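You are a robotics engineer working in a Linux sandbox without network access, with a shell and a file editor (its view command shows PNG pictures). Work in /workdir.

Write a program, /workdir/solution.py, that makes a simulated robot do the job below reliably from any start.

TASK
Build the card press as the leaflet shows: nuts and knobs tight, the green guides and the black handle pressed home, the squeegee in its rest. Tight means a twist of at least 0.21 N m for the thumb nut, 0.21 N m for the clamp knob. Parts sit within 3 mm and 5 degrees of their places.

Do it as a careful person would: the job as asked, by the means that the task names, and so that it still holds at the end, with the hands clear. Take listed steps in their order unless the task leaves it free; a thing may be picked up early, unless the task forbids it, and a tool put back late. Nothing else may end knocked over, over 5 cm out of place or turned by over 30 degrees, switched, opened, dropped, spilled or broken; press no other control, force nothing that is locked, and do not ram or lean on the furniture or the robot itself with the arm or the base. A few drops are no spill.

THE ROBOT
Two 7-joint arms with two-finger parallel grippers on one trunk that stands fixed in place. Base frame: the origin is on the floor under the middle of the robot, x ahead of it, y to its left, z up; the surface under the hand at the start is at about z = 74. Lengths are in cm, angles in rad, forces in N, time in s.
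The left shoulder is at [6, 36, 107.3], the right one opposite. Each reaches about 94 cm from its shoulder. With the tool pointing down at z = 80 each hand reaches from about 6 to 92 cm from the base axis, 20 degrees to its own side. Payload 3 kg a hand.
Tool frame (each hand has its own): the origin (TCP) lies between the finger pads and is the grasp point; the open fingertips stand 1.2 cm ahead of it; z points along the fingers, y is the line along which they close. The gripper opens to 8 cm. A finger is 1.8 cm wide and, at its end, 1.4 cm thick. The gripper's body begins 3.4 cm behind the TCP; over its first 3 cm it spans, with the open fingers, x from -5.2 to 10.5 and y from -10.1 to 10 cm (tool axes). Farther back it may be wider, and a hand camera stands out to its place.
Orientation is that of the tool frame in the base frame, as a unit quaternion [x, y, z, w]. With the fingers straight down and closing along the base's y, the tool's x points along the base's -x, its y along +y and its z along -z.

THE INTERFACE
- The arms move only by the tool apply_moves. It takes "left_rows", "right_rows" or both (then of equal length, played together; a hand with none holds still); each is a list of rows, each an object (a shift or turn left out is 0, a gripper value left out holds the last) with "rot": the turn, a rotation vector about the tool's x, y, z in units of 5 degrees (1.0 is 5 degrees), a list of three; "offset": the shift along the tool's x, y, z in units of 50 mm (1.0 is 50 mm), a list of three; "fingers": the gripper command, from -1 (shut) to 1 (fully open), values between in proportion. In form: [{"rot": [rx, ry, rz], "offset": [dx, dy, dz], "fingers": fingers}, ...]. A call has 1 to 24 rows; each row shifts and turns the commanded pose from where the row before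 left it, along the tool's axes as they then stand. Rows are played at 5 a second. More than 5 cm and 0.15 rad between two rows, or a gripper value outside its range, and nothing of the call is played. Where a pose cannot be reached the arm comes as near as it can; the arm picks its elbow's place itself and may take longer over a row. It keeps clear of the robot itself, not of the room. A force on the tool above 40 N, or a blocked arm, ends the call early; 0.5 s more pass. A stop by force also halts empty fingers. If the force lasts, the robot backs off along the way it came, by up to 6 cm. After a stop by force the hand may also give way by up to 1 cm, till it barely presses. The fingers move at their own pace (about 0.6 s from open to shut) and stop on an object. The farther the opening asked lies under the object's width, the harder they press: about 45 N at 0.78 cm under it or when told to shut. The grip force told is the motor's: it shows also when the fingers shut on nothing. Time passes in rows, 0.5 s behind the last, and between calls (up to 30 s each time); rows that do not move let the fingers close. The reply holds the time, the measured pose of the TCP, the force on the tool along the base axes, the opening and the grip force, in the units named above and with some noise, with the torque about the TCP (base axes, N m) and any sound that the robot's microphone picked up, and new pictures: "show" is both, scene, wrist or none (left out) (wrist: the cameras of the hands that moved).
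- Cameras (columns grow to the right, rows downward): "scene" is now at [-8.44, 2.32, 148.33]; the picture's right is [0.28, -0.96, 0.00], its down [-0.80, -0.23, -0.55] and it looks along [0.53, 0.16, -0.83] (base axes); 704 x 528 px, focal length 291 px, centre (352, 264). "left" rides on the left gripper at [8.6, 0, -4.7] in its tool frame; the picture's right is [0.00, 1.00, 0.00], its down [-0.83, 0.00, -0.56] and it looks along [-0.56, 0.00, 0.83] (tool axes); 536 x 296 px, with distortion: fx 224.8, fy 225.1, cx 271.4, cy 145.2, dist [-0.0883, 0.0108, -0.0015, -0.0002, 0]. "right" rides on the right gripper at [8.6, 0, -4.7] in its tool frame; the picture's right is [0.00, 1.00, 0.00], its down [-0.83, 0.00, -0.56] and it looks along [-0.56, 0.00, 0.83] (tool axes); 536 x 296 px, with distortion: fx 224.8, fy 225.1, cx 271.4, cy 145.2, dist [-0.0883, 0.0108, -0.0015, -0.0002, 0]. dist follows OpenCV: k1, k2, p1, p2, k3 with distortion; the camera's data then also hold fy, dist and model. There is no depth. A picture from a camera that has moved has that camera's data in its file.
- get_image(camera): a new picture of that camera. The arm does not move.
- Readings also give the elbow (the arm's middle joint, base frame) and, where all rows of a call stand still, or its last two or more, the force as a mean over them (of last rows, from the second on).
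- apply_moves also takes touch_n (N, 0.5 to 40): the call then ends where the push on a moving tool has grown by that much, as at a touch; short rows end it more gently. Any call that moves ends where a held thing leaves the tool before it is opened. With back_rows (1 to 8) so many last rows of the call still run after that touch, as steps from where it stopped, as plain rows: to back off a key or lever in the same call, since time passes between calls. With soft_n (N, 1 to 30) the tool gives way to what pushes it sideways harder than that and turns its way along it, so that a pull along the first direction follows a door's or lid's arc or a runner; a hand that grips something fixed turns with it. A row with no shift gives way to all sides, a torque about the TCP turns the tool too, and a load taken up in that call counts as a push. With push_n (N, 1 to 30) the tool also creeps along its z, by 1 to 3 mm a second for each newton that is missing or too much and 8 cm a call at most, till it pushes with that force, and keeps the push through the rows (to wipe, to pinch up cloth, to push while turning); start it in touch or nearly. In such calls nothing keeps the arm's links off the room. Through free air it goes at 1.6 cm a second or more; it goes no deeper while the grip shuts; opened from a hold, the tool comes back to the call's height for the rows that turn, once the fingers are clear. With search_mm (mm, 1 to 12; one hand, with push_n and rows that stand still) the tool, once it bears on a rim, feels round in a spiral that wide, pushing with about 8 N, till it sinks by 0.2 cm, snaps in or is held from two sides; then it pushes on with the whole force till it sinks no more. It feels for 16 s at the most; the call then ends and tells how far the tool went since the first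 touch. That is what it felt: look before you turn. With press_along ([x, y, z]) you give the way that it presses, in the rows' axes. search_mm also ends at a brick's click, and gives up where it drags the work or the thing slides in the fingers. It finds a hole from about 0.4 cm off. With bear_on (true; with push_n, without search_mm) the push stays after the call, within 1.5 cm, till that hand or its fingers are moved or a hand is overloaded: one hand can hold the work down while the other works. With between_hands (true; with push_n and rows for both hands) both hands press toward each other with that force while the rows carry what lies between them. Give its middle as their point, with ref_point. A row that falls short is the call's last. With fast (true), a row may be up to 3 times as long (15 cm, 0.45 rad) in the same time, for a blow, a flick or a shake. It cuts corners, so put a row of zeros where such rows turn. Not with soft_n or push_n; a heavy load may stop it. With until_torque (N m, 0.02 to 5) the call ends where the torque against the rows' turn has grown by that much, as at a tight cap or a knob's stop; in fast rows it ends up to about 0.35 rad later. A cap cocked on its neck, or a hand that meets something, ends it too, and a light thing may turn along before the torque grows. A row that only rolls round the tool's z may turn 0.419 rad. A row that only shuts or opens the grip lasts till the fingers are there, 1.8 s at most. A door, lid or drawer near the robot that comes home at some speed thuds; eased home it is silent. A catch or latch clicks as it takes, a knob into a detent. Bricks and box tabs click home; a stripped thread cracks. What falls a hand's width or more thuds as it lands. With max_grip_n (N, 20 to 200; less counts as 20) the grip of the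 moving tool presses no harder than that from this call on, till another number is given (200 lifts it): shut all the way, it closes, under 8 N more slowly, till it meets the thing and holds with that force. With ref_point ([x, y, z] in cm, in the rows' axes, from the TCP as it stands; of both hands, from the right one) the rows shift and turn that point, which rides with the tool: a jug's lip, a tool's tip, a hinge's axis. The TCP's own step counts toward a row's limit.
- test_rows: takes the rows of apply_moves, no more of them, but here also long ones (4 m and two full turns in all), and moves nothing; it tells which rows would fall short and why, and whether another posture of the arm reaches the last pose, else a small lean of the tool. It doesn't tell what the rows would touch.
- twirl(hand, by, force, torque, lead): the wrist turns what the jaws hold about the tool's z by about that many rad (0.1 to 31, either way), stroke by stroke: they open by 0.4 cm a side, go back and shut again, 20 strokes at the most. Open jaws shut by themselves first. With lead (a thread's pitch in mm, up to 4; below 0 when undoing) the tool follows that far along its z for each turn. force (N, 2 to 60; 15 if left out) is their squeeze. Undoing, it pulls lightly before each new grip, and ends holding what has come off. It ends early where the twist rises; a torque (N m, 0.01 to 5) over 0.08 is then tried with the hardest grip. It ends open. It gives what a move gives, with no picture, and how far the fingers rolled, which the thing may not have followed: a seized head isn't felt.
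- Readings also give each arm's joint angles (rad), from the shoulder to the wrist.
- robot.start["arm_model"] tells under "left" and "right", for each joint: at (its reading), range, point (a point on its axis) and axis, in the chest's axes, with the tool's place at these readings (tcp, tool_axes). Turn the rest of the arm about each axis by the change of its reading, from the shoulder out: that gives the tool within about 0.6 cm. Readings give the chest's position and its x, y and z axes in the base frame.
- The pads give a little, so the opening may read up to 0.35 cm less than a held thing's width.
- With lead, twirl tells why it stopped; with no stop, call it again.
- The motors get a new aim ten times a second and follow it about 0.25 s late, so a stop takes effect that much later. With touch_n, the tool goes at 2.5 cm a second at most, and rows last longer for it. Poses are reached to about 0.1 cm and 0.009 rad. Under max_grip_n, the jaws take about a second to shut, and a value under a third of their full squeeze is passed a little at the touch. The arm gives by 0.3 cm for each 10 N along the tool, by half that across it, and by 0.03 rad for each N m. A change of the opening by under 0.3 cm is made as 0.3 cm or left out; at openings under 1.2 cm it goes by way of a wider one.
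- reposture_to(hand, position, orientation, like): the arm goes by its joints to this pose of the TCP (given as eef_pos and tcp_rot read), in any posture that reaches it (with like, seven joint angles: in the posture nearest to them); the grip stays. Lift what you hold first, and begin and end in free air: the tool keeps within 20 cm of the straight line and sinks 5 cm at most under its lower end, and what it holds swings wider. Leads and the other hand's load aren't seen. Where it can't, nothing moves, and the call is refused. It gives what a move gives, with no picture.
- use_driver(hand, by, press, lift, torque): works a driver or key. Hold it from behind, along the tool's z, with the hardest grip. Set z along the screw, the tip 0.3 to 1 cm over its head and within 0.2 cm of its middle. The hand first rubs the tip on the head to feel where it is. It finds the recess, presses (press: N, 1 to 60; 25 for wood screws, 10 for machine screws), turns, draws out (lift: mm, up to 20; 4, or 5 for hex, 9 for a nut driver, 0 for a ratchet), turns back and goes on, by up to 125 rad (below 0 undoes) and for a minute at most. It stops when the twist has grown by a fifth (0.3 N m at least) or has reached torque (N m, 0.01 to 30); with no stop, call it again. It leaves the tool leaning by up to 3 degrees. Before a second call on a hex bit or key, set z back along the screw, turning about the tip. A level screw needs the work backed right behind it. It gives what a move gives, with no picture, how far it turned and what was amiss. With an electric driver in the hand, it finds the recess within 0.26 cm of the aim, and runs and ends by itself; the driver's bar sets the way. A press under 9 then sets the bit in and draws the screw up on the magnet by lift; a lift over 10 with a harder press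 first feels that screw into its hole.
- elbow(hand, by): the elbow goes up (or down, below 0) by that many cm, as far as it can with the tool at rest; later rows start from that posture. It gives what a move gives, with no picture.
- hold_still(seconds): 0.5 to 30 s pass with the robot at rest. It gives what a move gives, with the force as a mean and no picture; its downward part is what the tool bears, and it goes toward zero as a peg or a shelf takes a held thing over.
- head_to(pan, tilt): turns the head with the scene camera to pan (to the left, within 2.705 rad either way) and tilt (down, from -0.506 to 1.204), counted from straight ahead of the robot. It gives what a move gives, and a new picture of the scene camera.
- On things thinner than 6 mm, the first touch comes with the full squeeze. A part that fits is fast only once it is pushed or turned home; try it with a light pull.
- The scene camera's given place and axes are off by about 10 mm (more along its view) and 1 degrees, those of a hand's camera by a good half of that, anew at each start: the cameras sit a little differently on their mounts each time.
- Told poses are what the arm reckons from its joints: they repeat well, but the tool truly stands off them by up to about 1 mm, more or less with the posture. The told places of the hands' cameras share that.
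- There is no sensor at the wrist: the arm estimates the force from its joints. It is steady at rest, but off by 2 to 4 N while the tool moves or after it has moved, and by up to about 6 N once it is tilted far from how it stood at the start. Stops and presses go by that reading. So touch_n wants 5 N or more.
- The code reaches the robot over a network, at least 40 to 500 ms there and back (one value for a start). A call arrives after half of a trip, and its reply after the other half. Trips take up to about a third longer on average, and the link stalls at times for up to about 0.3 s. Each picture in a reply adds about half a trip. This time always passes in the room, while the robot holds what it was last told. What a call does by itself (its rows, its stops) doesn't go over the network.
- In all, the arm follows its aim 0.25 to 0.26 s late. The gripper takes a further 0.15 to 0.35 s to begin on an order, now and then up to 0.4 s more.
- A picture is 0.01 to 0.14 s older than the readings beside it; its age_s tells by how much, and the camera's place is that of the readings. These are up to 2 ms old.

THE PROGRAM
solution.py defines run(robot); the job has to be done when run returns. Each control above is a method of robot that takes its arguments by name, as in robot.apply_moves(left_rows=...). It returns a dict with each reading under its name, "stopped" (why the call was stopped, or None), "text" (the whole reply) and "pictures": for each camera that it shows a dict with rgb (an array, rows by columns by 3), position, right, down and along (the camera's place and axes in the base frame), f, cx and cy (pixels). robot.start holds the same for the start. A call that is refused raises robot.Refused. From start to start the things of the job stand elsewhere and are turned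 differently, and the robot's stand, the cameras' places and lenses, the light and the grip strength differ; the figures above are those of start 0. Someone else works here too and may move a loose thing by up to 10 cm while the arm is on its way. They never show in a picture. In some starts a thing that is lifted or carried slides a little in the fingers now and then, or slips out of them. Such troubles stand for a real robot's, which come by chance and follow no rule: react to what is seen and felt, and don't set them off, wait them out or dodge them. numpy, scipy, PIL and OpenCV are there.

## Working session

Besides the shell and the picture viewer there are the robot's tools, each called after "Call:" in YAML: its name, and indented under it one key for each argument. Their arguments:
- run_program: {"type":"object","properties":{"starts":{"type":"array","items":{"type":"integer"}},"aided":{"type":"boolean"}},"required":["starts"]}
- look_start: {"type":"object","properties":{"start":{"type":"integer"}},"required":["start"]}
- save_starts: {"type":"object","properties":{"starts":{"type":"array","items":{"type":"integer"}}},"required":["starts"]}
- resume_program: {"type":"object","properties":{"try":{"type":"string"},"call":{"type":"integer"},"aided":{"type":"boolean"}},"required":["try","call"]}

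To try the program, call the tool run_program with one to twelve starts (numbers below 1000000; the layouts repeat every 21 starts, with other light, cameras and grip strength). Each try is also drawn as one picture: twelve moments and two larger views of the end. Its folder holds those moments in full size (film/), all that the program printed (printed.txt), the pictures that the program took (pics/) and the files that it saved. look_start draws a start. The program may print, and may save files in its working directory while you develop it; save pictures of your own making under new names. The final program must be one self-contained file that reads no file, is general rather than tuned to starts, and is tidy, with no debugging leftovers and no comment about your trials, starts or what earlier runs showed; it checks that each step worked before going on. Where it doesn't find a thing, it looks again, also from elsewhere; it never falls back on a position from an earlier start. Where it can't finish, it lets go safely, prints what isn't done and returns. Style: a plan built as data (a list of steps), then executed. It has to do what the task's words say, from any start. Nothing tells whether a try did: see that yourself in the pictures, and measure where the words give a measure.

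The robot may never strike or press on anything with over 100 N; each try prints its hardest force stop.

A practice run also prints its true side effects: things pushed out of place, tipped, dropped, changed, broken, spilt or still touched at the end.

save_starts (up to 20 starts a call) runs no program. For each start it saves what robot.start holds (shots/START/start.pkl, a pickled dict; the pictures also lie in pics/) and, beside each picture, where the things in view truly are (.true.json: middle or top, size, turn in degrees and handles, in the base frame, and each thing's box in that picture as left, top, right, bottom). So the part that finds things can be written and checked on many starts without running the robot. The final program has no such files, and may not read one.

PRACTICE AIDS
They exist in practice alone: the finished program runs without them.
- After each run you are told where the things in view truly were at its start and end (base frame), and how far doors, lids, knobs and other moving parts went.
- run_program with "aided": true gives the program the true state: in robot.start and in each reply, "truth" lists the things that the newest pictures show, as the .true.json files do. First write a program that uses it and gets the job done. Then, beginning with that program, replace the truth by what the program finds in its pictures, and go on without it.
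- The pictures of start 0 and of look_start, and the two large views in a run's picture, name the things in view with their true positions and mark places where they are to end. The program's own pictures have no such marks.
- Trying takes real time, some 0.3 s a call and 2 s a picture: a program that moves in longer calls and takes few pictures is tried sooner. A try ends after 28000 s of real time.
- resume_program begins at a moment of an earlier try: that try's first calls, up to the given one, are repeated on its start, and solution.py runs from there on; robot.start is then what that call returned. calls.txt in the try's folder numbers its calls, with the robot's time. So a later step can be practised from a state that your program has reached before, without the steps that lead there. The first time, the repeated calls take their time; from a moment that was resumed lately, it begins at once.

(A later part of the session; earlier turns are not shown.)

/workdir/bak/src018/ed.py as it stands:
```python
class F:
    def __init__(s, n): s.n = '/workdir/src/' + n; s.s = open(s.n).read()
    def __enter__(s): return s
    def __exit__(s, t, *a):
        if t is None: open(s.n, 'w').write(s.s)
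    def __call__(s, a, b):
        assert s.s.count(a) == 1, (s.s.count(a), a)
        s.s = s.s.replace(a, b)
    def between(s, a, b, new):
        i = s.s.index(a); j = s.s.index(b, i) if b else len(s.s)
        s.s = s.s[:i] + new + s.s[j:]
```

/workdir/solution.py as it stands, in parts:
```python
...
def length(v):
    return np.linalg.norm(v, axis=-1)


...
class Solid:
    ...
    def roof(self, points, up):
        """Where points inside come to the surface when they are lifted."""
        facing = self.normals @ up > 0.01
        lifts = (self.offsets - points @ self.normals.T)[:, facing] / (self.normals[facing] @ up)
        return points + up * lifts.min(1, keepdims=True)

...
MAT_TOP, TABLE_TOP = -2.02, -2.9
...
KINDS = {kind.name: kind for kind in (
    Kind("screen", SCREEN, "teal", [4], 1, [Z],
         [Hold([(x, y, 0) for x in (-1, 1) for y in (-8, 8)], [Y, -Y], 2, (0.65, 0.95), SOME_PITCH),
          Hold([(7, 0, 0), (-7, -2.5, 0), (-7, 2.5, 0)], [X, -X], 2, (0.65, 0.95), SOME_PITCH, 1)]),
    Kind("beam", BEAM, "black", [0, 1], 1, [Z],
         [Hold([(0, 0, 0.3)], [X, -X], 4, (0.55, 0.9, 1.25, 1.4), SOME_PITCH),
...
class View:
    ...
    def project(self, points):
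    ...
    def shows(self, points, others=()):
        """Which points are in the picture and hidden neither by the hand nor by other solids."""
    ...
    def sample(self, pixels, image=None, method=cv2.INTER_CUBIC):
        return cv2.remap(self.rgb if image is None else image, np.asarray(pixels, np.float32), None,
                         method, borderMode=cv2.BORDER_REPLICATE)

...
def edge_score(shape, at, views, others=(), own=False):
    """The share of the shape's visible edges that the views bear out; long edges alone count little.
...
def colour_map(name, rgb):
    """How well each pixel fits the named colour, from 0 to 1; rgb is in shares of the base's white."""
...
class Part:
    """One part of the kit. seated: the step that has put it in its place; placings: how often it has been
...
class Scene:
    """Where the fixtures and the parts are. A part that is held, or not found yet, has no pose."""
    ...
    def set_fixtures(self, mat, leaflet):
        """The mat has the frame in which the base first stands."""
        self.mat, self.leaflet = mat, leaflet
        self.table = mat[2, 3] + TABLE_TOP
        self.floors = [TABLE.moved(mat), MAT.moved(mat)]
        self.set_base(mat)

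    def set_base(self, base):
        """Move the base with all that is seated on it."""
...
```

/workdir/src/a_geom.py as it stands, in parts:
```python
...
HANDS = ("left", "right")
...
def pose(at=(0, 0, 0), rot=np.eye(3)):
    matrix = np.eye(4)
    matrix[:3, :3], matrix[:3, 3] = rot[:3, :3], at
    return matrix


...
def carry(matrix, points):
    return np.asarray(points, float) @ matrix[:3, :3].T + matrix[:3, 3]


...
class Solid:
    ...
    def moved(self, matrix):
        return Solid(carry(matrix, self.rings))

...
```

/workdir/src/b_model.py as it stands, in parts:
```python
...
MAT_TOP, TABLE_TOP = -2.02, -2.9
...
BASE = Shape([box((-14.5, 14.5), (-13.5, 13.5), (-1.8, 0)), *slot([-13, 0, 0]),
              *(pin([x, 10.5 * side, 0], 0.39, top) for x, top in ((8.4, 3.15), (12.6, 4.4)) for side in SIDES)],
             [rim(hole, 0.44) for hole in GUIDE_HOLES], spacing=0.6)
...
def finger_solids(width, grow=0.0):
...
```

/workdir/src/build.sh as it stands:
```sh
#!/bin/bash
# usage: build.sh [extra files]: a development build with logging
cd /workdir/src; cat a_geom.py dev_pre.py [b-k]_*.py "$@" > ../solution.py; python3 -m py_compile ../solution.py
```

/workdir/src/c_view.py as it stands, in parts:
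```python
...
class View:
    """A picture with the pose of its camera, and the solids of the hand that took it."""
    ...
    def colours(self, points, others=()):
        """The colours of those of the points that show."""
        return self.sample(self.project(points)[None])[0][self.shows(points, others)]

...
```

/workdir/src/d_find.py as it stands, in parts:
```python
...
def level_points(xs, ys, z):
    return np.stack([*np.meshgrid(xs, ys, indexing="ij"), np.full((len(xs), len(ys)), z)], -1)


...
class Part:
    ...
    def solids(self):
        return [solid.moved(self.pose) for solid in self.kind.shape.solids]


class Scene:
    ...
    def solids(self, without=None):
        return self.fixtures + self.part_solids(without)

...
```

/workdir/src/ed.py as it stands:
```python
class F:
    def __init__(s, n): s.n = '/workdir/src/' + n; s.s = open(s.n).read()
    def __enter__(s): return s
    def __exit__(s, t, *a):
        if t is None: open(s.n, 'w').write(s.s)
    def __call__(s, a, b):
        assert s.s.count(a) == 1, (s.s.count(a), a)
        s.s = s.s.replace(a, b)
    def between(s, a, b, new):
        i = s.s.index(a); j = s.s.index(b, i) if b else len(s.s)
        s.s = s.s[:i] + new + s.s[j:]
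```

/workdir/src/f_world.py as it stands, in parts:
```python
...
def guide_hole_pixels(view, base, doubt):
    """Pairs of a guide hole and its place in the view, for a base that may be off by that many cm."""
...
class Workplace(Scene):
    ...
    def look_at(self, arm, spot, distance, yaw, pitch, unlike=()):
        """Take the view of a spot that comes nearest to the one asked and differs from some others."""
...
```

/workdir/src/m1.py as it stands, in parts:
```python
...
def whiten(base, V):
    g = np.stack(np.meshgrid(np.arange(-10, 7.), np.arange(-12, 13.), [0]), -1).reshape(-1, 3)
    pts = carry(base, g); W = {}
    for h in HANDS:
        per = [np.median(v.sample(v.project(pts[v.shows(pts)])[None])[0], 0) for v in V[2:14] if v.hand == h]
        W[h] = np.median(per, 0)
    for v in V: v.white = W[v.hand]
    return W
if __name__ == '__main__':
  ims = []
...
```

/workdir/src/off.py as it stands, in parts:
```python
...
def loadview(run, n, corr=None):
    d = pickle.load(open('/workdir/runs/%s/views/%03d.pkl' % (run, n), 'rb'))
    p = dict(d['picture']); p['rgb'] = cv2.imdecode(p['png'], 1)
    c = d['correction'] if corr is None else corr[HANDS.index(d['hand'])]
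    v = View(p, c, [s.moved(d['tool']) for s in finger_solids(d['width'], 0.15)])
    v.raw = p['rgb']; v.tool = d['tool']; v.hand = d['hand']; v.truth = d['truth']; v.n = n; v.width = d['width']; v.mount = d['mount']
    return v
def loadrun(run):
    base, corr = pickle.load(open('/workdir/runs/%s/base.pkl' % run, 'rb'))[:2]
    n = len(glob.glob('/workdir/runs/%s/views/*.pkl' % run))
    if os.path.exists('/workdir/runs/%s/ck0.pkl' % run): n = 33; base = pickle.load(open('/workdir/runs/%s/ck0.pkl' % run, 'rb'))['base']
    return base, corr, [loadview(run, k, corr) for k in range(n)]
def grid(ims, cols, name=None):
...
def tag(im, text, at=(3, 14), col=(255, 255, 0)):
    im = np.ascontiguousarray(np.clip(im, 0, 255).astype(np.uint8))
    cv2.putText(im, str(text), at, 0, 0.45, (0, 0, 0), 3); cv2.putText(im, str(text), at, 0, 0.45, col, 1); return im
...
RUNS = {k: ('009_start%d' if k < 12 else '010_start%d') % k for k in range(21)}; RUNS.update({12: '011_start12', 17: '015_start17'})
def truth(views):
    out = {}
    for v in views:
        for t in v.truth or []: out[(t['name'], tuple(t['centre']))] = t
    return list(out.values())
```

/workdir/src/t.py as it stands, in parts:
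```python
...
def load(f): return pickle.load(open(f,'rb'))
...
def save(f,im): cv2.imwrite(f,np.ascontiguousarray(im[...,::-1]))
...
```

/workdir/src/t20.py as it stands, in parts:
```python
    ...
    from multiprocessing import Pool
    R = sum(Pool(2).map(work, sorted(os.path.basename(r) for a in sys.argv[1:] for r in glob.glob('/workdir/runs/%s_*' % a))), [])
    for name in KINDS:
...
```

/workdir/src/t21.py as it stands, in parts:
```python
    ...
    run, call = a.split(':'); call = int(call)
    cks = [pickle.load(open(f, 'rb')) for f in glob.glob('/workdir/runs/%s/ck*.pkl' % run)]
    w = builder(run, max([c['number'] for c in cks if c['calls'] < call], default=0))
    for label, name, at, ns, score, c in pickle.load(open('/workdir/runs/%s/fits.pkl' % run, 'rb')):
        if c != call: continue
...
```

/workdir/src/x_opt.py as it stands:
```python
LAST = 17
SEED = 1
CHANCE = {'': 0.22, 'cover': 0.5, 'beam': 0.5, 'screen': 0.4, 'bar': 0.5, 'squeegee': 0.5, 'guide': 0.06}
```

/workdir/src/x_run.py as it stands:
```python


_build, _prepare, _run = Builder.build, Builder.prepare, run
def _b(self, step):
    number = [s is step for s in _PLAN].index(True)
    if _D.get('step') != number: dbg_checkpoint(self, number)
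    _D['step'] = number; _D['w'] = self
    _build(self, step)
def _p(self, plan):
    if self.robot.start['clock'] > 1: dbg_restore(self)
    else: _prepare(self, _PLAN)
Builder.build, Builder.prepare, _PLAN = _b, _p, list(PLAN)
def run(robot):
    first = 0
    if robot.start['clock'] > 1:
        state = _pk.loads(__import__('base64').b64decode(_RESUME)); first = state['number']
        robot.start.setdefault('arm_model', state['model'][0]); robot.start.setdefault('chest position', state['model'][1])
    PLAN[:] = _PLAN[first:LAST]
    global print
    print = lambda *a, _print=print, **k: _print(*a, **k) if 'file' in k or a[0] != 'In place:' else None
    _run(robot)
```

View /workdir/v/a.png

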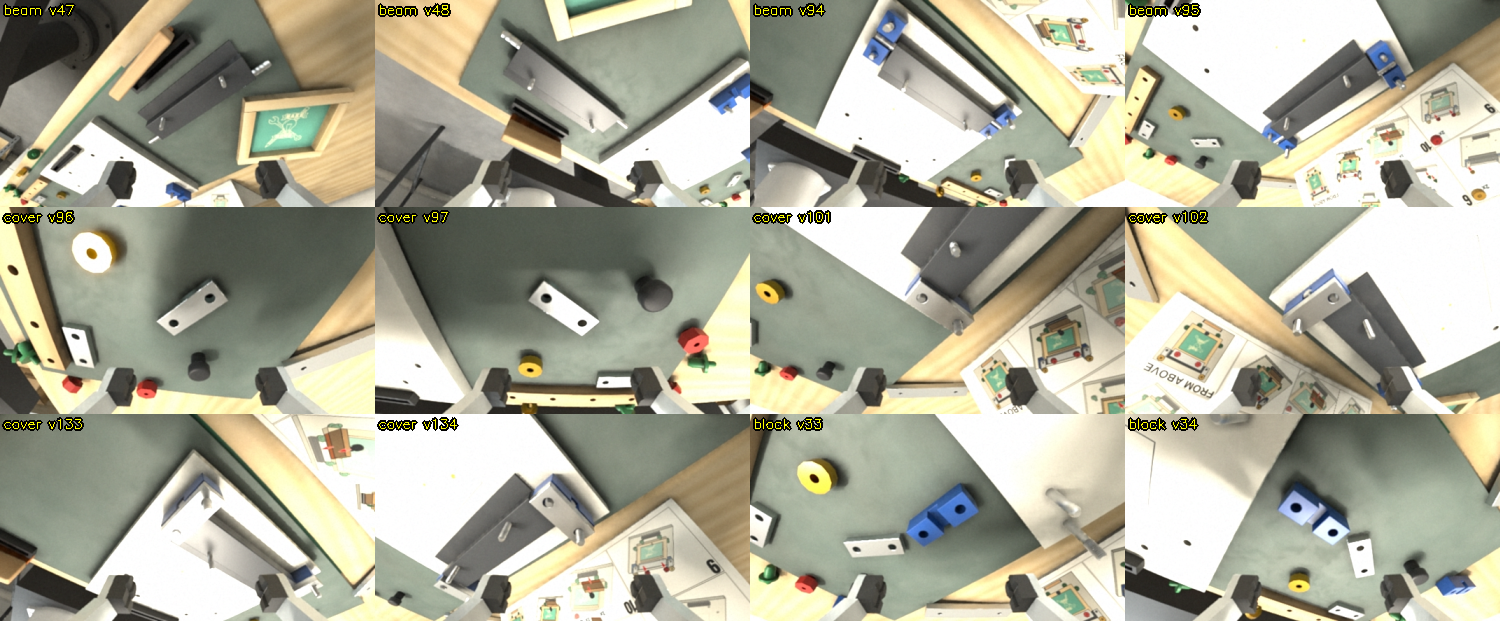

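Call:
save_starts:
  starts: [100,101,102,103,104,105,106,107,108,109,110,111,112,113,114,115,116,117,118,119]

```text
shots/100: start.pkl, pics/000_scene.true.json, pics/000_right.true.json, pics/000_left.true.json
shots/101: start.pkl, pics/000_scene.true.json, pics/000_right.true.json, pics/000_left.true.json
shots/102: start.pkl, pics/000_scene.true.json, pics/000_right.true.json, pics/000_left.true.json
shots/103: start.pkl, pics/000_scene.true.json, pics/000_right.true.json, pics/000_left.true.json
shots/104: start.pkl, pics/000_scene.true.json, pics/000_right.true.json, pics/000_left.true.json
shots/105: start.pkl, pics/000_scene.true.json, pics/000_right.true.json, pics/000_left.true.json
shots/106: start.pkl, pics/000_scene.true.json, pics/000_right.true.json, pics/000_left.true.json
shots/107: start.pkl, pics/000_scene.true.json, pics/000_right.true.json, pics/000_left.true.json
shots/108: start.pkl, pics/000_scene.true.json, pics/000_right.true.json, pics/000_left.true.json
shots/109: start.pkl, pics/000_scene.true.json, pics/000_right.true.json, pics/000_left.true.json
shots/110: start.pkl, pics/000_scene.true.json, pics/000_right.true.json, pics/000_left.true.json
shots/111: start.pkl, pics/000_scene.true.json, pics/000_right.true.json, pics/000_left.true.json
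shots/112: start.pkl, pics/000_scene.true.json, pics/000_right.true.json, pics/000_left.true.json
shots/113: start.pkl, pics/000_scene.true.json, pics/000_right.true.json, pics/000_left.true.json
shots/114: start.pkl, pics/000_scene.true.json, pics/000_right.true.json, pics/000_left.true.json
shots/115: start.pkl, pics/000_scene.true.json, pics/000_right.true.json, pics/000_left.true.json
shots/116: start.pkl, pics/000_scene.true.json, pics/000_right.true.json, pics/000_left.true.json
shots/117: start.pkl, pics/000_scene.true.json, pics/000_right.true.json, pics/000_left.true.json
shots/118: start.pkl, pics/000_scene.true.json, pics/000_right.true.json, pics/000_left.true.json
shots/119: start.pkl, pics/000_scene.true.json, pics/000_right.true.json, pics/000_left.true.json
```

Call:
save_starts:
  starts: [120,121,122,123,124,125,126,127,128,129,130,131,132,133,134,135,136,137,138,139]

```text
shots/120: start.pkl, pics/000_scene.true.json, pics/000_right.true.json, pics/000_left.true.json
shots/121: start.pkl, pics/000_scene.true.json, pics/000_right.true.json, pics/000_left.true.json
shots/122: start.pkl, pics/000_scene.true.json, pics/000_right.true.json, pics/000_left.true.json
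shots/123: start.pkl, pics/000_scene.true.json, pics/000_right.true.json, pics/000_left.true.json
shots/124: start.pkl, pics/000_scene.true.json, pics/000_right.true.json, pics/000_left.true.json
shots/125: start.pkl, pics/000_scene.true.json, pics/000_right.true.json, pics/000_left.true.json
shots/126: start.pkl, pics/000_scene.true.json, pics/000_right.true.json, pics/000_left.true.json
shots/127: start.pkl, pics/000_scene.true.json, pics/000_right.true.json, pics/000_left.true.json
shots/128: start.pkl, pics/000_scene.true.json, pics/000_right.true.json, pics/000_left.true.json
shots/129: start.pkl, pics/000_scene.true.json, pics/000_right.true.json, pics/000_left.true.json
shots/130: start.pkl, pics/000_scene.true.json, pics/000_right.true.json, pics/000_left.true.json
shots/131: start.pkl, pics/000_scene.true.json, pics/000_right.true.json, pics/000_left.true.json
shots/132: start.pkl, pics/000_scene.true.json, pics/000_right.true.json, pics/000_left.true.json
shots/133: start.pkl, pics/000_scene.true.json, pics/000_right.true.json, pics/000_left.true.json
shots/134: start.pkl, pics/000_scene.true.json, pics/000_right.true.json, pics/000_left.true.json
shots/135: start.pkl, pics/000_scene.true.json, pics/000_right.true.json, pics/000_left.true.json
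shots/136: start.pkl, pics/000_scene.true.json, pics/000_right.true.json, pics/000_left.true.json
shots/137: start.pkl, pics/000_scene.true.json, pics/000_right.true.json, pics/000_left.true.json
shots/138: start.pkl, pics/000_scene.true.json, pics/000_right.true.json, pics/000_left.true.json
shots/139: start.pkl, pics/000_scene.true.json, pics/000_right.true.json, pics/000_left.true.json
```

Call:
save_starts:
  starts: [140,141,142,143,144,145,146,147,148,149,150,151,152,153,154,155,156,157,158,159]

```text
shots/140: start.pkl, pics/000_scene.true.json, pics/000_right.true.json, pics/000_left.true.json
shots/141: start.pkl, pics/000_scene.true.json, pics/000_right.true.json, pics/000_left.true.json
shots/142: start.pkl, pics/000_scene.true.json, pics/000_right.true.json, pics/000_left.true.json
shots/143: start.pkl, pics/000_scene.true.json, pics/000_right.true.json, pics/000_left.true.json
shots/144: start.pkl, pics/000_scene.true.json, pics/000_right.true.json, pics/000_left.true.json
shots/145: start.pkl, pics/000_scene.true.json, pics/000_right.true.json, pics/000_left.true.json
shots/146: start.pkl, pics/000_scene.true.json, pics/000_right.true.json, pics/000_left.true.json
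shots/147: start.pkl, pics/000_scene.true.json, pics/000_right.true.json, pics/000_left.true.json
shots/148: start.pkl, pics/000_scene.true.json, pics/000_right.true.json, pics/000_left.true.json
shots/149: start.pkl, pics/000_scene.true.json, pics/000_right.true.json, pics/000_left.true.json
shots/150: start.pkl, pics/000_scene.true.json, pics/000_right.true.json, pics/000_left.true.json
shots/151: start.pkl, pics/000_scene.true.json, pics/000_right.true.json, pics/000_left.true.json
shots/152: start.pkl, pics/000_scene.true.json, pics/000_right.true.json, pics/000_left.true.json
shots/153: start.pkl, pics/000_scene.true.json, pics/000_right.true.json, pics/000_left.true.json
shots/154: start.pkl, pics/000_scene.true.json, pics/000_right.true.json, pics/000_left.true.json
shots/155: start.pkl, pics/000_scene.true.json, pics/000_right.true.json, pics/000_left.true.json
shots/156: start.pkl, pics/000_scene.true.json, pics/000_right.true.json, pics/000_left.true.json
shots/157: start.pkl, pics/000_scene.true.json, pics/000_right.true.json, pics/000_left.true.json
shots/158: start.pkl, pics/000_scene.true.json, pics/000_right.true.json, pics/000_left.true.json
shots/159: start.pkl, pics/000_scene.true.json, pics/000_right.true.json, pics/000_left.true.json
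```

Call:
save_starts:
  starts: [160,161,162,163,164,165,166,167,168,169,170,171,172,173,174,175,176,177,178,179]

```text
shots/160: start.pkl, pics/000_scene.true.json, pics/000_right.true.json, pics/000_left.true.json
shots/161: start.pkl, pics/000_scene.true.json, pics/000_right.true.json, pics/000_left.true.json
shots/162: start.pkl, pics/000_scene.true.json, pics/000_right.true.json, pics/000_left.true.json
shots/163: start.pkl, pics/000_scene.true.json, pics/000_right.true.json, pics/000_left.true.json
shots/164: start.pkl, pics/000_scene.true.json, pics/000_right.true.json, pics/000_left.true.json
shots/165: start.pkl, pics/000_scene.true.json, pics/000_right.true.json, pics/000_left.true.json
shots/166: start.pkl, pics/000_scene.true.json, pics/000_right.true.json, pics/000_left.true.json
shots/167: start.pkl, pics/000_scene.true.json, pics/000_right.true.json, pics/000_left.true.json
shots/168: start.pkl, pics/000_scene.true.json, pics/000_right.true.json, pics/000_left.true.json
shots/169: start.pkl, pics/000_scene.true.json, pics/000_right.true.json, pics/000_left.true.json
shots/170: start.pkl, pics/000_scene.true.json, pics/000_right.true.json, pics/000_left.true.json
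shots/171: start.pkl, pics/000_scene.true.json, pics/000_right.true.json, pics/000_left.true.json
shots/172: start.pkl, pics/000_scene.true.json, pics/000_right.true.json, pics/000_left.true.json
shots/173: start.pkl, pics/000_scene.true.json, pics/000_right.true.json, pics/000_left.true.json
shots/174: start.pkl, pics/000_scene.true.json, pics/000_right.true.json, pics/000_left.true.json
shots/175: start.pkl, pics/000_scene.true.json, pics/000_right.true.json, pics/000_left.true.json
shots/176: start.pkl, pics/000_scene.true.json, pics/000_right.true.json, pics/000_left.true.json
shots/177: start.pkl, pics/000_scene.true.json, pics/000_right.true.json, pics/000_left.true.json
shots/178: start.pkl, pics/000_scene.true.json, pics/000_right.true.json, pics/000_left.true.json
shots/179: start.pkl, pics/000_scene.true.json, pics/000_right.true.json, pics/000_left.true.json
```

Call:
save_starts:
  starts: [180,181,182,183,184,185,186,187,188,189,190,191,192,193,194,195,196,197,198,26]

```text
shots/180: start.pkl, pics/000_scene.true.json, pics/000_right.true.json, pics/000_left.true.json
shots/181: start.pkl, pics/000_scene.true.json, pics/000_right.true.json, pics/000_left.true.json
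shots/182: start.pkl, pics/000_scene.true.json, pics/000_right.true.json, pics/000_left.true.json
shots/183: start.pkl, pics/000_scene.true.json, pics/000_right.true.json, pics/000_left.true.json
shots/184: start.pkl, pics/000_scene.true.json, pics/000_right.true.json, pics/000_left.true.json
shots/185: start.pkl, pics/000_scene.true.json, pics/000_right.true.json, pics/000_left.true.json
shots/186: start.pkl, pics/000_scene.true.json, pics/000_right.true.json, pics/000_left.true.json
shots/187: start.pkl, pics/000_scene.true.json, pics/000_right.true.json, pics/000_left.true.json
shots/188: start.pkl, pics/000_scene.true.json, pics/000_right.true.json, pics/000_left.true.json
shots/189: start.pkl, pics/000_scene.true.json, pics/000_right.true.json, pics/000_left.true.json
shots/190: start.pkl, pics/000_scene.true.json, pics/000_right.true.json, pics/000_left.true.json
shots/191: start.pkl, pics/000_scene.true.json, pics/000_right.true.json, pics/000_left.true.json
shots/192: start.pkl, pics/000_scene.true.json, pics/000_right.true.json, pics/000_left.true.json
shots/193: start.pkl, pics/000_scene.true.json, pics/000_right.true.json, pics/000_left.true.json
shots/194: start.pkl, pics/000_scene.true.json, pics/000_right.true.json, pics/000_left.true.json
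shots/195: start.pkl, pics/000_scene.true.json, pics/000_right.true.json, pics/000_left.true.json
shots/196: start.pkl, pics/000_scene.true.json, pics/000_right.true.json, pics/000_left.true.json
shots/197: start.pkl, pics/000_scene.true.json, pics/000_right.true.json, pics/000_left.true.json
shots/198: start.pkl, pics/000_scene.true.json, pics/000_right.true.json, pics/000_left.true.json
shots/26: start.pkl, pics/000_scene.true.json, pics/000_right.true.json, pics/000_left.true.json
```

```bash
cd /workdir/src; export OMP_NUM_THREADS=1 OPENBLAS_NUM_THREADS=1; cat > l1.py <<'E'
from off import *
rows = []; pics = {}
for k in sorted(int(os.path.basename(d)) for d in glob.glob('/workdir/shots/*')):
    s = pickle.load(open('/workdir/shots/%d/start.pkl' % k, 'rb')); base = pickle.load(open('/workdir/v/layout%d.pkl' % (k % 21), 'rb'))[0]
    row = [k]
    for h in HANDS:
        tool = pose(s[h + '_eef_pos'], Rotation.from_quat(s[h + '_tcp_rot']).as_matrix())
        v = View(s['pictures'][h], hand_solids=[f.moved(tool) for f in finger_solids(8, .2)])
        b = v.colours(carry(base, level_points(np.arange(-9, 7), np.arange(-11, 12), 0).reshape(-1, 3)))
        m = v.colours(carry(base, level_points(np.arange(-8, 15), np.r_[-40:-16, 16:40], MAT_TOP).reshape(-1, 3)))
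        raw = np.float32(s['pictures'][h]['rgb']); g = raw[..., 1]
        noise = np.median(abs(g - cv2.GaussianBlur(g, (0, 0), 1.5))[(g > 40) & (g < 200)]) * 1.48
        grad = lambda a: np.percentile(np.hypot(cv2.Sobel(a, -1, 1, 0), cv2.Sobel(a, -1, 0, 1)), 99.5)
        row += [*(np.median(b, 0) if len(b) > 20 else [np.nan] * 3), *np.median(m, 0), noise, grad(g) / grad(cv2.GaussianBlur(g, (0, 0), 2))]
        pics[k, h] = raw
    rows.append(row)
R = np.array(rows); np.save('/workdir/v/light.npy', R)
def feats(R, o): return np.c_[R[:, o + 1], R[:, o + 4], np.log(R[:, o + 3] / R[:, o + 4]), np.log(R[:, o + 5] / R[:, o + 4]), R[:, o + 6], R[:, o + 7]]
for name, sel in (('0-20', R[:, 0] < 21), ('100+', R[:, 0] > 99)):
    F = np.vstack([feats(R[sel], 1), feats(R[sel], 9)]); print(name, 'base mat red blue noise sharp'); print(np.nanpercentile(F, [0, 5, 25, 50, 75, 95, 100], axis=0))
print('26', feats(R[R[:, 0] == 26], 1), feats(R[R[:, 0] == 26], 9))
F = feats(R, 1); G = feats(R, 9); ims = []
for c, n in enumerate('base mat red blue noise sharp'.split()):
    if c == 0: continue
    o = np.argsort(F[:, c] + G[:, c]); print(n, 'low', R[o[:6], 0].astype(int), 'high', R[o[::-1][:6], 0].astype(int))
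    if c < 4: ims += [tag(cv2.resize(pics[int(R[i, 0]), h], None, fx=.66, fy=.66, interpolation=cv2.INTER_AREA), '%d %s' % (R[i, 0], n)) for i in (o[0], o[-1]) for h in HANDS]
print('clipped left', (np.nanmax(R[:, 1:4], 1) > 250).mean())
grid(ims, 4, 'a')
E
python3 l1.py
```

```text
0-20 base mat red blue noise sharp
[[140.15  59.77  -0.23  -0.18   1.23   1.79]
 [157.17  63.94  -0.17  -0.16   1.41   1.82]
 [176.3   75.45  -0.12  -0.11   1.69   2.11]
 [192.69  80.18  -0.09  -0.09   1.86   2.28]
 [204.55  89.52  -0.07  -0.06   2.47   2.46]
 [226.78 100.96  -0.04  -0.01   2.92   2.73]
 [253.5  129.11  -0.01   0.01   3.3    2.77]]
100+ base mat red blue noise sharp
[[140.87  24.48  -0.37  -0.42   1.13   1.68]
 [159.5   66.67  -0.17  -0.18   1.25   1.8 ]
 [180.67  74.93  -0.12  -0.12   1.6    2.06]
 [193.64  81.37  -0.1   -0.09   1.95   2.27]
 [206.43  87.6   -0.06  -0.07   2.41   2.46]
 [229.42 103.51  -0.01  -0.03   2.92   2.67]
 [254.84 119.47   0.14   0.03   3.66   3.01]]
26 [[254.47 139.74  -0.07  -0.12   2.59   2.41]] [[173.59  74.85  -0.09  -0.12   2.5    2.09]]
mat low [195   8 169 112 184 142] high [ 26 124 111 181   2 156]
red low [156 115 191 111  18 117] high [189 195 177 154 184 197]
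blue low [195 197 176 163 178 155] high [  4 142 136 166  12  19]
noise low [117 155 132 112 134 128] high [151 104 157   5 176 103]
sharp low [127 133 137 195 121 132] high [115   9 168 186 144 164]
clipped left 0.04132231404958678/workdir/src/l1.py:27: RuntimeWarning: All-NaN slice encountered
  print('clipped left', (np.nanmax(R[:, 1:4], 1) > 250).mean())
```

View /workdir/v/a.png

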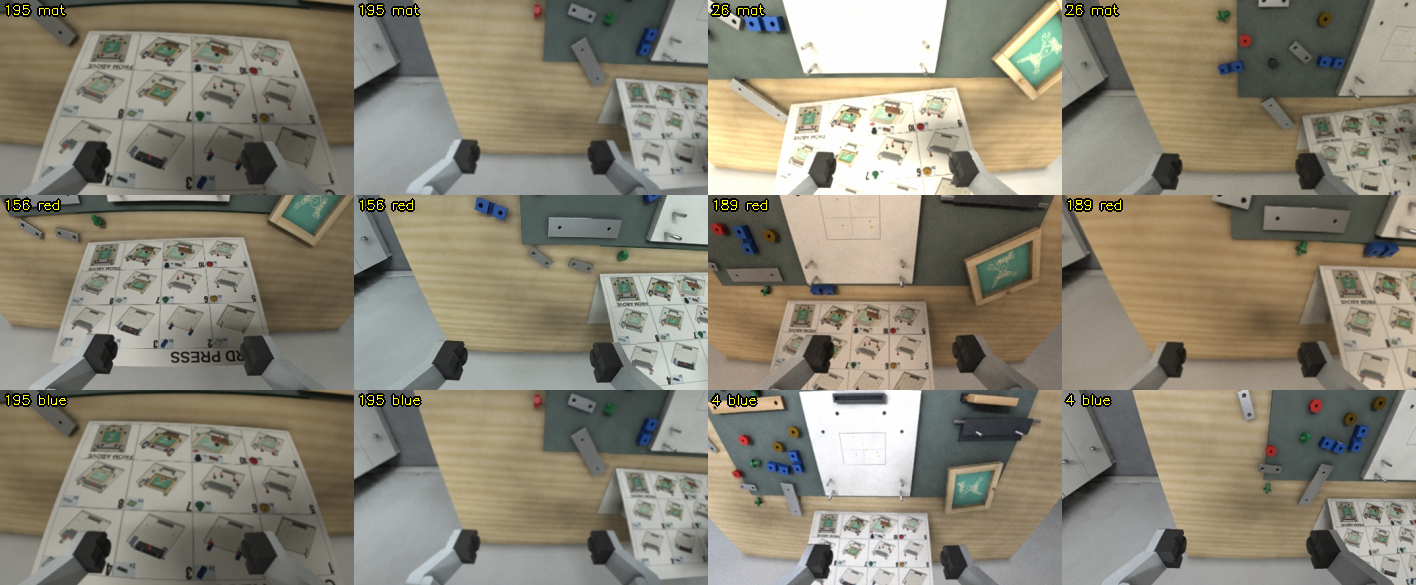

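```bash
cd /workdir/src; export OMP_NUM_THREADS=1 OPENBLAS_NUM_THREADS=1; cat > l2.py <<'E'
from off import *
rows = []; names = []
for run in list(RUNS.values()) + ['020_start%d' % k for k in range(21, 31)]:
    base, corr, V = loadrun(run)
    face = carry(base, level_points(np.arange(-9, 7), np.arange(-11, 12), 0).reshape(-1, 3))
    mat = carry(base, level_points(np.arange(-14, 15), np.r_[-24:-15, 16:25], MAT_TOP).reshape(-1, 3)); others = [BASE.solids[0].moved(base)]
    for h in HANDS:
        vs = [v for v in V[3:15] if v.hand == h]
        B = np.vstack([v.colours(face) for v in vs]); M = np.vstack([v.colours(mat, others) for v in vs])
        b, m = np.median(B, 0), np.median(M, 0); ok = B.max(1) < 245; u = np.median(B[ok], 0) if ok.any() else b
        lr = lambda c: np.log(c / c[1])[[0, 2]]
        rows.append([b[1], ok.mean(), ok.sum(), m[1] / b[1], *(lr(m) - lr(b)), *(lr(m) - lr(u)), *lr(u)]); names.append(run + h[0])
R = np.array(rows); np.set_printoptions(precision=3)
print('white unclipped n mat/white  red blue (vs all)  red blue (vs unclipped)  cast')
print(np.percentile(R[R[:, 1] > .8], [0, 10, 50, 90, 100], axis=0))
for i in np.argsort(R[:, 1])[:7]: print(names[i], R[i])
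E
python3 l2.py
```

```text
white unclipped n mat/white  red blue (vs all)  red blue (vs unclipped)  cast
[[ 125.921    0.802 1462.       0.377   -0.145   -0.042   -0.145   -0.042   -0.082   -0.181]
 [ 137.759    0.899 1664.7      0.396   -0.133   -0.029   -0.134   -0.028   -0.015   -0.134]
 [ 167.122    1.    2127.       0.439   -0.115   -0.013   -0.115   -0.013    0.031   -0.079]
 [ 212.448    1.    2458.6      0.498   -0.102    0.005   -0.102    0.005    0.071   -0.022]
 [ 223.063    1.    2477.       0.549   -0.076    0.022   -0.078    0.022    0.092    0.03 ]]
020_start26l [254.414   0.092 198.      0.583  -0.076  -0.084  -0.116   0.034   0.04   -0.119]
020_start22l [ 219.251    0.659 1406.       0.419   -0.103   -0.035   -0.108   -0.032    0.062   -0.111]
020_start27l [ 221.914    0.696 1479.       0.437   -0.1     -0.032   -0.101   -0.032    0.064   -0.14 ]
020_start28l [ 209.423    0.784 1684.       0.401   -0.127   -0.012   -0.127   -0.008    0.054   -0.103]
009_start4l [ 223.063    0.802 1462.       0.395   -0.119    0.002   -0.121    0.003   -0.004    0.01 ]
009_start6r [ 202.352    0.804 1964.       0.455   -0.105   -0.012   -0.104   -0.012    0.008   -0.055]
009_start1l [ 213.734    0.831 1478.       0.411   -0.123   -0.024   -0.123   -0.019    0.029   -0.069]
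```

```bash
cd /workdir/src; export OMP_NUM_THREADS=1 OPENBLAS_NUM_THREADS=1; python3 - <<'E'
from ed import F
with F('f_world.py') as r:
    r('''class Workplace(Scene):''', '''def white_point(views, base):
    """What a camera sees as white: the base's face or, where that is overexposed, what the mat tells."""
    def median(xs, ys, z):
        points = carry(base, level_points(xs, ys, z).reshape(-1, 3))
        return np.median(np.vstack([view.colours(points) for view in views]), 0)
    white = median(range(-9, 7), range(-11, 12), 0)
    return white if white.max() < 240 else median(range(-14, 15), np.r_[-25:-16, 17:26], MAT_TOP) / MAT_SHADE


class Workplace(Scene):''')
    r('''ANY_FLOOR = np.array([0.6, -TABLE_TOP, 1.8 - TABLE_TOP])
''', '''ANY_FLOOR = np.array([0.6, -TABLE_TOP, 1.8 - TABLE_TOP])
MAT_SHADE = np.array([0.4, 0.45, 0.445])
''')
    r.between('''        shots, face = [], level_points(''', '''        if any(sum(bool(holes)''', '''        shots = []
        for arm in self.arms:
            for yaw, pitch, distance, x in ((0, 0, 27, -3), (-40, 10, 21, -6), (0, 30, 22, -5), (40, -20, 20, -7),
                                            (80, 30, 20, -6), (130, 0, 21, -6)):
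                view = self.look_at(arm, carry(self.base, [x, 0, 0]), distance, -arm.side * yaw, pitch)
                shots.append((arm, view, guide_hole_pixels(view, self.base, 4.5)))
            arm.white = white_point([view for taker, view, _ in shots if taker is arm], self.base)
''')
with F('m1.py') as r:
    r('''        per = [np.median(v.sample(v.project(pts[v.shows(pts)])[None])[0], 0) for v in V[2:14] if v.hand == h]
        W[h] = np.median(per, 0)
''', '''        W[h] = white_point([v for v in V[3:15] if v.hand == h], base)
''')
E
sed -n '/def calibrate/,/self.solve_cameras(shots)/p' f_world.py; ./build.sh x_run.py x_opt.py; cat > l3.py <<'E'
from m1 import *
import solution; solution.dbg = lambda *a: 0
def work(run):
    fits = pickle.load(open('/workdir/runs/%s/fits.pkl' % run, 'rb')); out = []
    base, corr, V = loadrun(run); W = whiten(base, V)
    cks = [pickle.load(open(f, 'rb')) for f in glob.glob('/workdir/runs/%s/ck*.pkl' % run)]; cks.sort(key=lambda c: c['number'])
    for label, name, at, ns, score, call in fits:
        kind = KINDS[name]; ck = [c for c in cks if c['calls'] < call]
        if label != 'measure' or not ck or len(ns) > 2: continue
        V = [loadview(run, n) for n in ns]
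        if not (any(name in t['name'] and length(t['centre'] - carry(at, kind.middle)) < .5 for t in truth(V)) or name == 'handle' and score > .45): continue
        ck = ck[-1]; S = Scene(); S.set_fixtures(ck['mat'], ck['leaflet']); S.set_base(ck['base'])
        S.parts = [Part(KINDS[n], p) for n, p, l, s in ck['parts'] if n != name or s]; others = S.solids()
        pts = carry(at, kind.painted[0].roof(kind.paint, at[2, :3]) if kind.colour == "pale" else kind.paint)
        out.append((name, run, call, [v.colours(pts, others) for v in V], W[V[0].hand], edge_score(kind.shape, at, V, others, not kind.vivid)))
    return out
if __name__ == '__main__':
    from multiprocessing import Pool
    R = sum(Pool(2).map(work, sorted(os.path.basename(r) for a in sys.argv[1:] for r in glob.glob('/workdir/runs/%s_*' % a))), [])
    pickle.dump(R, open('/workdir/v/colours.pkl', 'wb'))
E
time python3 l3.py 017 018 020; cat > l4.py <<'E'
from off import *
R = pickle.load(open('/workdir/v/colours.pkl', 'rb')); ims = []
for name, kind in KINDS.items():
    r = [x for x in R if x[0] == name]; S = []; Fe = []
    for _, run, call, cs, w, e in r:
        sh = [colour_map(kind.colour, c / w) for c in cs]
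        S.append((sum(map(np.sum, sh)) / (sum(map(len, sh)) + 1), max(s.sum() / (len(s) + 5) for s in sh), e, run, call))
        for c in cs:
            if len(c) > 10: L = np.log(np.median(c, 0) / w + .02); Fe.append([L[0] - L[1], L[2] - L[1], np.exp(L[1]) - .02])
    Fe = np.array(Fe); A = np.array([s[:3] for s in S])
    print('%-8s n=%d' % (name, len(r)), 'pooled', np.percentile(A[:, 0], [0, 5, 50]), 'best', np.percentile(A[:, 1], [0, 5, 50]), 'edge', np.percentile(A[:, 2], [0, 5, 50]), *['%s:%d' % s[3:] for s in sorted(S)[:2]])
    print('      red', np.percentile(Fe[:, 0], [0, 5, 50, 95, 100]), 'blue', np.percentile(Fe[:, 1], [0, 5, 50, 95, 100]), 'light', np.percentile(Fe[:, 2], [0, 5, 50, 95, 100]), {'wood': np.percentile(Fe @ [1, .45, 0], [0, 5, 50, 95]), 'pale': np.percentile(Fe @ [1, 1, 0], [0, 5, 50])}.get(kind.colour, ''))
E
python3 l4.py
```

```text
    def calibrate(self):
        """Look at the base from several sides and then at the whole table; solve for the base's pose,
        and for how each camera sits and what it sees as white."""
        shots = []
        for arm in self.arms:
            for yaw, pitch, distance, x in ((0, 0, 27, -3), (-40, 10, 21, -6), (0, 30, 22, -5), (40, -20, 20, -7),
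                                            (80, 30, 20, -6), (130, 0, 21, -6)):
                view = self.look_at(arm, carry(self.base, [x, 0, 0]), distance, -arm.side * yaw, pitch)
                shots.append((arm, view, guide_hole_pixels(view, self.base, 4.5)))
            arm.white = white_point([view for taker, view, _ in shots if taker is arm], self.base)
        if any(sum(bool(holes) for taker, _, holes in shots if taker is arm) < 3 for arm in self.arms):
            raise Setback("the holes of the base are not to be seen")
        self.solve_cameras(shots)
screen   n=65 pooled [0.81 0.81 0.83] best [0.8  0.8  0.81] edge [0.49 0.57 0.71] 018_start17:481 020_start22:552
      red [-0.49 -0.47 -0.44 -0.36 -0.34] blue [-0.11 -0.1  -0.08 -0.05 -0.04] light [0.54 0.62 0.74 0.9  1.06] 
beam     n=80 pooled [0.62 0.66 0.81] best [0.84 0.87 0.95] edge [0.45 0.51 0.63] 017_start12:132 018_start2:198
      red [-0.06 -0.05 -0.02 -0.01  0.01] blue [0.01 0.03 0.05 0.08 0.09] light [0.2  0.22 0.29 0.62 0.67] 
bar      n=70 pooled [0.71 0.85 0.95] best [0.71 0.84 0.92] edge [0.48 0.58 0.68] 018_start4:1000 018_start4:1004
      red [-0.07 -0.05 -0.    0.02  0.03] blue [-0.04 -0.03  0.01  0.11  0.14] light [0.44 0.51 0.67 1.39 1.76] [-0.04 -0.01  0.01]
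squeegee n=58 pooled [0.82 0.87 0.97] best [0.88 0.92 0.96] edge [0.45 0.51 0.66] 020_start21:639 020_start25:551
      red [0.17 0.17 0.21 0.24 0.27] blue [-0.41 -0.38 -0.32 -0.26 -0.24] light [0.27 0.29 0.41 0.74 0.92] [0.04 0.05 0.06 0.09]
block    n=146 pooled [0.64 0.68 0.91] best [0.8  0.88 0.94] edge [0.57 0.61 0.71] 020_start27:93 020_start29:88
      red [-0.71 -0.63 -0.44 -0.15 -0.1 ] blue [0.28 0.34 0.55 0.64 0.68] light [0.18 0.22 0.3  0.42 0.62] 
nut      n=131 pooled [0.55 0.69 0.95] best [0.88 0.94 0.96] edge [0.41 0.56 0.66] 017_start19:198 017_start10:243
      red [-0.05  0.12  0.26  0.31  0.37] blue [-1.63 -1.45 -1.17 -0.67 -0.25] light [0.21 0.24 0.31 1.04 1.34] 
knob     n=161 pooled [0.88 0.92 1.  ] best [0.97 0.98 0.99] edge [0.43 0.63 0.75] 017_start10:493 017_start7:574
      red [0.45 0.59 1.17 1.33 1.46] blue [-0.27 -0.16 -0.09  0.02  0.05] light [0.09 0.13 0.19 0.38 0.49] 
guide    n=383 pooled [0.74 0.89 0.99] best [0.81 0.93 0.98] edge [0.34 0.45 0.61] 020_start23:370 020_start27:343
      red [-1.03 -0.9  -0.71 -0.57 -0.48] blue [-0.61 -0.53 -0.44 -0.38 -0.35] light [0.19 0.26 0.38 0.55 0.74] 
cover    n=194 pooled [0.46 0.73 0.89] best [0.54 0.78 0.91] edge [0.33 0.54 0.65] 018_start0:476 017_start16:195
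      red [-0.06 -0.04 -0.    0.02  0.07] blue [-0.04 -0.03  0.01  0.07  0.14] light [0.23 0.41 0.56 1.25 1.58] [-0.04 -0.01  0.01]
handle   n=69 pooled [0.8  0.83 0.95] best [0.81 0.86 0.97] edge [0.49 0.54 0.69] 018_start7:1144 017_start14:639
      red [-0.07 -0.04 -0.    0.06  0.11] blue [-0.12 -0.09  0.01  0.06  0.08] light [0.09 0.11 0.18 0.24 0.31] 
real	2m12.932s
user	3m37.610s
sys	0m16.645s
```

```bash
cd /workdir/src; export OMP_NUM_THREADS=1 OPENBLAS_NUM_THREADS=1; python3 - <<'E'
from ed import F
with F('off.py') as r:
    r("""    c = d['correction'] if""", """    if os.environ.get('GAIN'): p['rgb'] = np.clip(p['rgb'] * float(os.environ['GAIN']), 0, 255).astype(np.uint8)
    c = d['correction'] if""")
    r("def truth(views):", "def run_of(k): return RUNS.get(k) or os.path.basename(sorted(glob.glob('/workdir/runs/*_start%d' % k))[-1])\ndef truth(views):")
with F('f1.py') as r:
    r("loadrun(RUNS[k])", "loadrun(run_of(k))")
    r("    pickle.dump((base, l2", "    if k < 21 and not os.environ.get('GAIN'): pickle.dump((base, l2")
    r("whiten(base, V); T", "W = whiten(base, V); T")
    r("out[0] += ' %.0fs'", "out[0] += ' %s %s' % tuple(w.round() for w in W.values()) + ' %.0fs'")
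E
python3 f1.py 26 22 | cut -c1-170; GAIN=1.55 python3 f1.py 1 12 13 27 8 15 | cut -c1-170
```

```text
== 26 leaflet [22.16 -0.88 -2.9 ] tilt 0.0/-100 yaw 7.1 score 0.45 [351. 336. 313.] [141. 138. 123.] 69s
!! squeegee 0 sc 0.11 [0.1] col 0.68 err [  1.27 -59.86  -1.19] tilt 58/0 12.2s
== 22 leaflet [22.61  1.71 -2.9 ] tilt 0.0/179 yaw 3.5 score 0.50 [232. 219. 197.] [182. 167. 147.] 68s
== 1 leaflet [22.49  2.08 -2.9 ] tilt 0.0/-171 yaw 4.2 score 0.42 [308. 302. 280.] [279. 263. 234.] 69s
== 12 leaflet [24.3   0.58 -2.9 ] tilt 0.0/34 yaw 3.0 score 0.37 [288. 298. 302.] [255. 234. 222.] 72s
!! squeegee 0 sc 0.49 [0.13] col 0.88 err [-1.4  -0.23 -0.01] tilt 0/0 12.4s
!! squeegee 1 sc 0.44 [0.28] col 0.71 err [-1.39  9.67  0.05] tilt 0/0 12.4s
== 13 leaflet [23.84 -2.15 -2.9 ] tilt 0.0/-163 yaw 3.5 score 0.52 [261. 254. 222.] [292. 281. 254.] 69s
== 27 leaflet [22.77  0.44 -2.9 ] tilt 0.0/172 yaw -2.6 score 0.36 [362. 333. 283.] [297. 270. 232.] 66s
!! squeegee 0 sc 0.27 [0.11] col 0.19 err [ 0.02 -0.07 -0.1 ] tilt 0/0 12.4s
!! missing nut
== 8 leaflet [21.37 -1.48 -2.9 ] tilt 0.0/-165 yaw 2.7 score 0.45 [212. 206. 185.] [221. 201. 174.] 76s
== 15 leaflet [21.28 -0.21 -2.9 ] tilt 0.0/-135 yaw 1.5 score 0.42 [313. 304. 284.] [229. 228. 208.] 73s
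!! squeegee 0 sc 0.32 [0.24] col 0.52 err [1.49 0.23 0.03] tilt 0/0 13.7s
```

```bash
cd /workdir/src; export OMP_NUM_THREADS=1 OPENBLAS_NUM_THREADS=1; python3 - <<'E'
from ed import F
with F('c_view.py') as r:
    r('''    def unexplained(self, solids):''', '''    def balanced(self, rgb):
        """Colours in shares of white. Where a warm colour is overexposed, its red is made up."""
        red, green, blue = np.moveaxis(rgb / self.white, -1, 0)
        clipped = (rgb[..., 0] > 249) & (blue < 0.92 * green)
        return np.stack([np.maximum(red, 1.25 * green * clipped), green, blue], -1)

    def unexplained(self, solids):''')
    r("colour_map(colour, self.rgb / self.white)", "colour_map(colour, self.balanced(self.rgb))")
with F('d_find.py') as r:
    r("view.colours(points, others) / view.white", "view.balanced(view.colours(points, others))")
    r("lambda view: view.rgb / view.white", "lambda view: view.balanced(view.rgb)")
E
./build.sh x_run.py x_opt.py; python3 f1.py 26 22 | cut -c1-170; GAIN=1.55 python3 f1.py 12 13 27 15 | cut -c1-170
```

```text
== 26 leaflet [22.16 -0.88 -2.9 ] tilt 0.0/-100 yaw 7.1 score 0.45 [351. 336. 313.] [141. 138. 123.] 80s
== 22 leaflet [22.61  1.71 -2.9 ] tilt 0.0/179 yaw 3.5 score 0.50 [232. 219. 197.] [182. 167. 147.] 77s
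== 12 leaflet [24.3   0.58 -2.9 ] tilt 0.0/34 yaw 3.0 score 0.37 [288. 298. 302.] [255. 234. 222.] 80s
== 13 leaflet [23.84 -2.15 -2.9 ] tilt 0.0/-163 yaw 3.5 score 0.52 [261. 254. 222.] [292. 281. 254.] 78s
!! squeegee 1 sc 0.40 [0.1] col 0.75 err [  0.48 -23.16  -0.08] tilt 2/0 16.5s
== 27 leaflet [22.77  0.44 -2.9 ] tilt 0.0/172 yaw -2.6 score 0.36 [362. 333. 283.] [297. 270. 232.] 75s
!! missing nut
== 15 leaflet [21.28 -0.21 -2.9 ] tilt 0.0/-135 yaw 1.5 score 0.42 [313. 304. 284.] [229. 228. 208.] 71s
```

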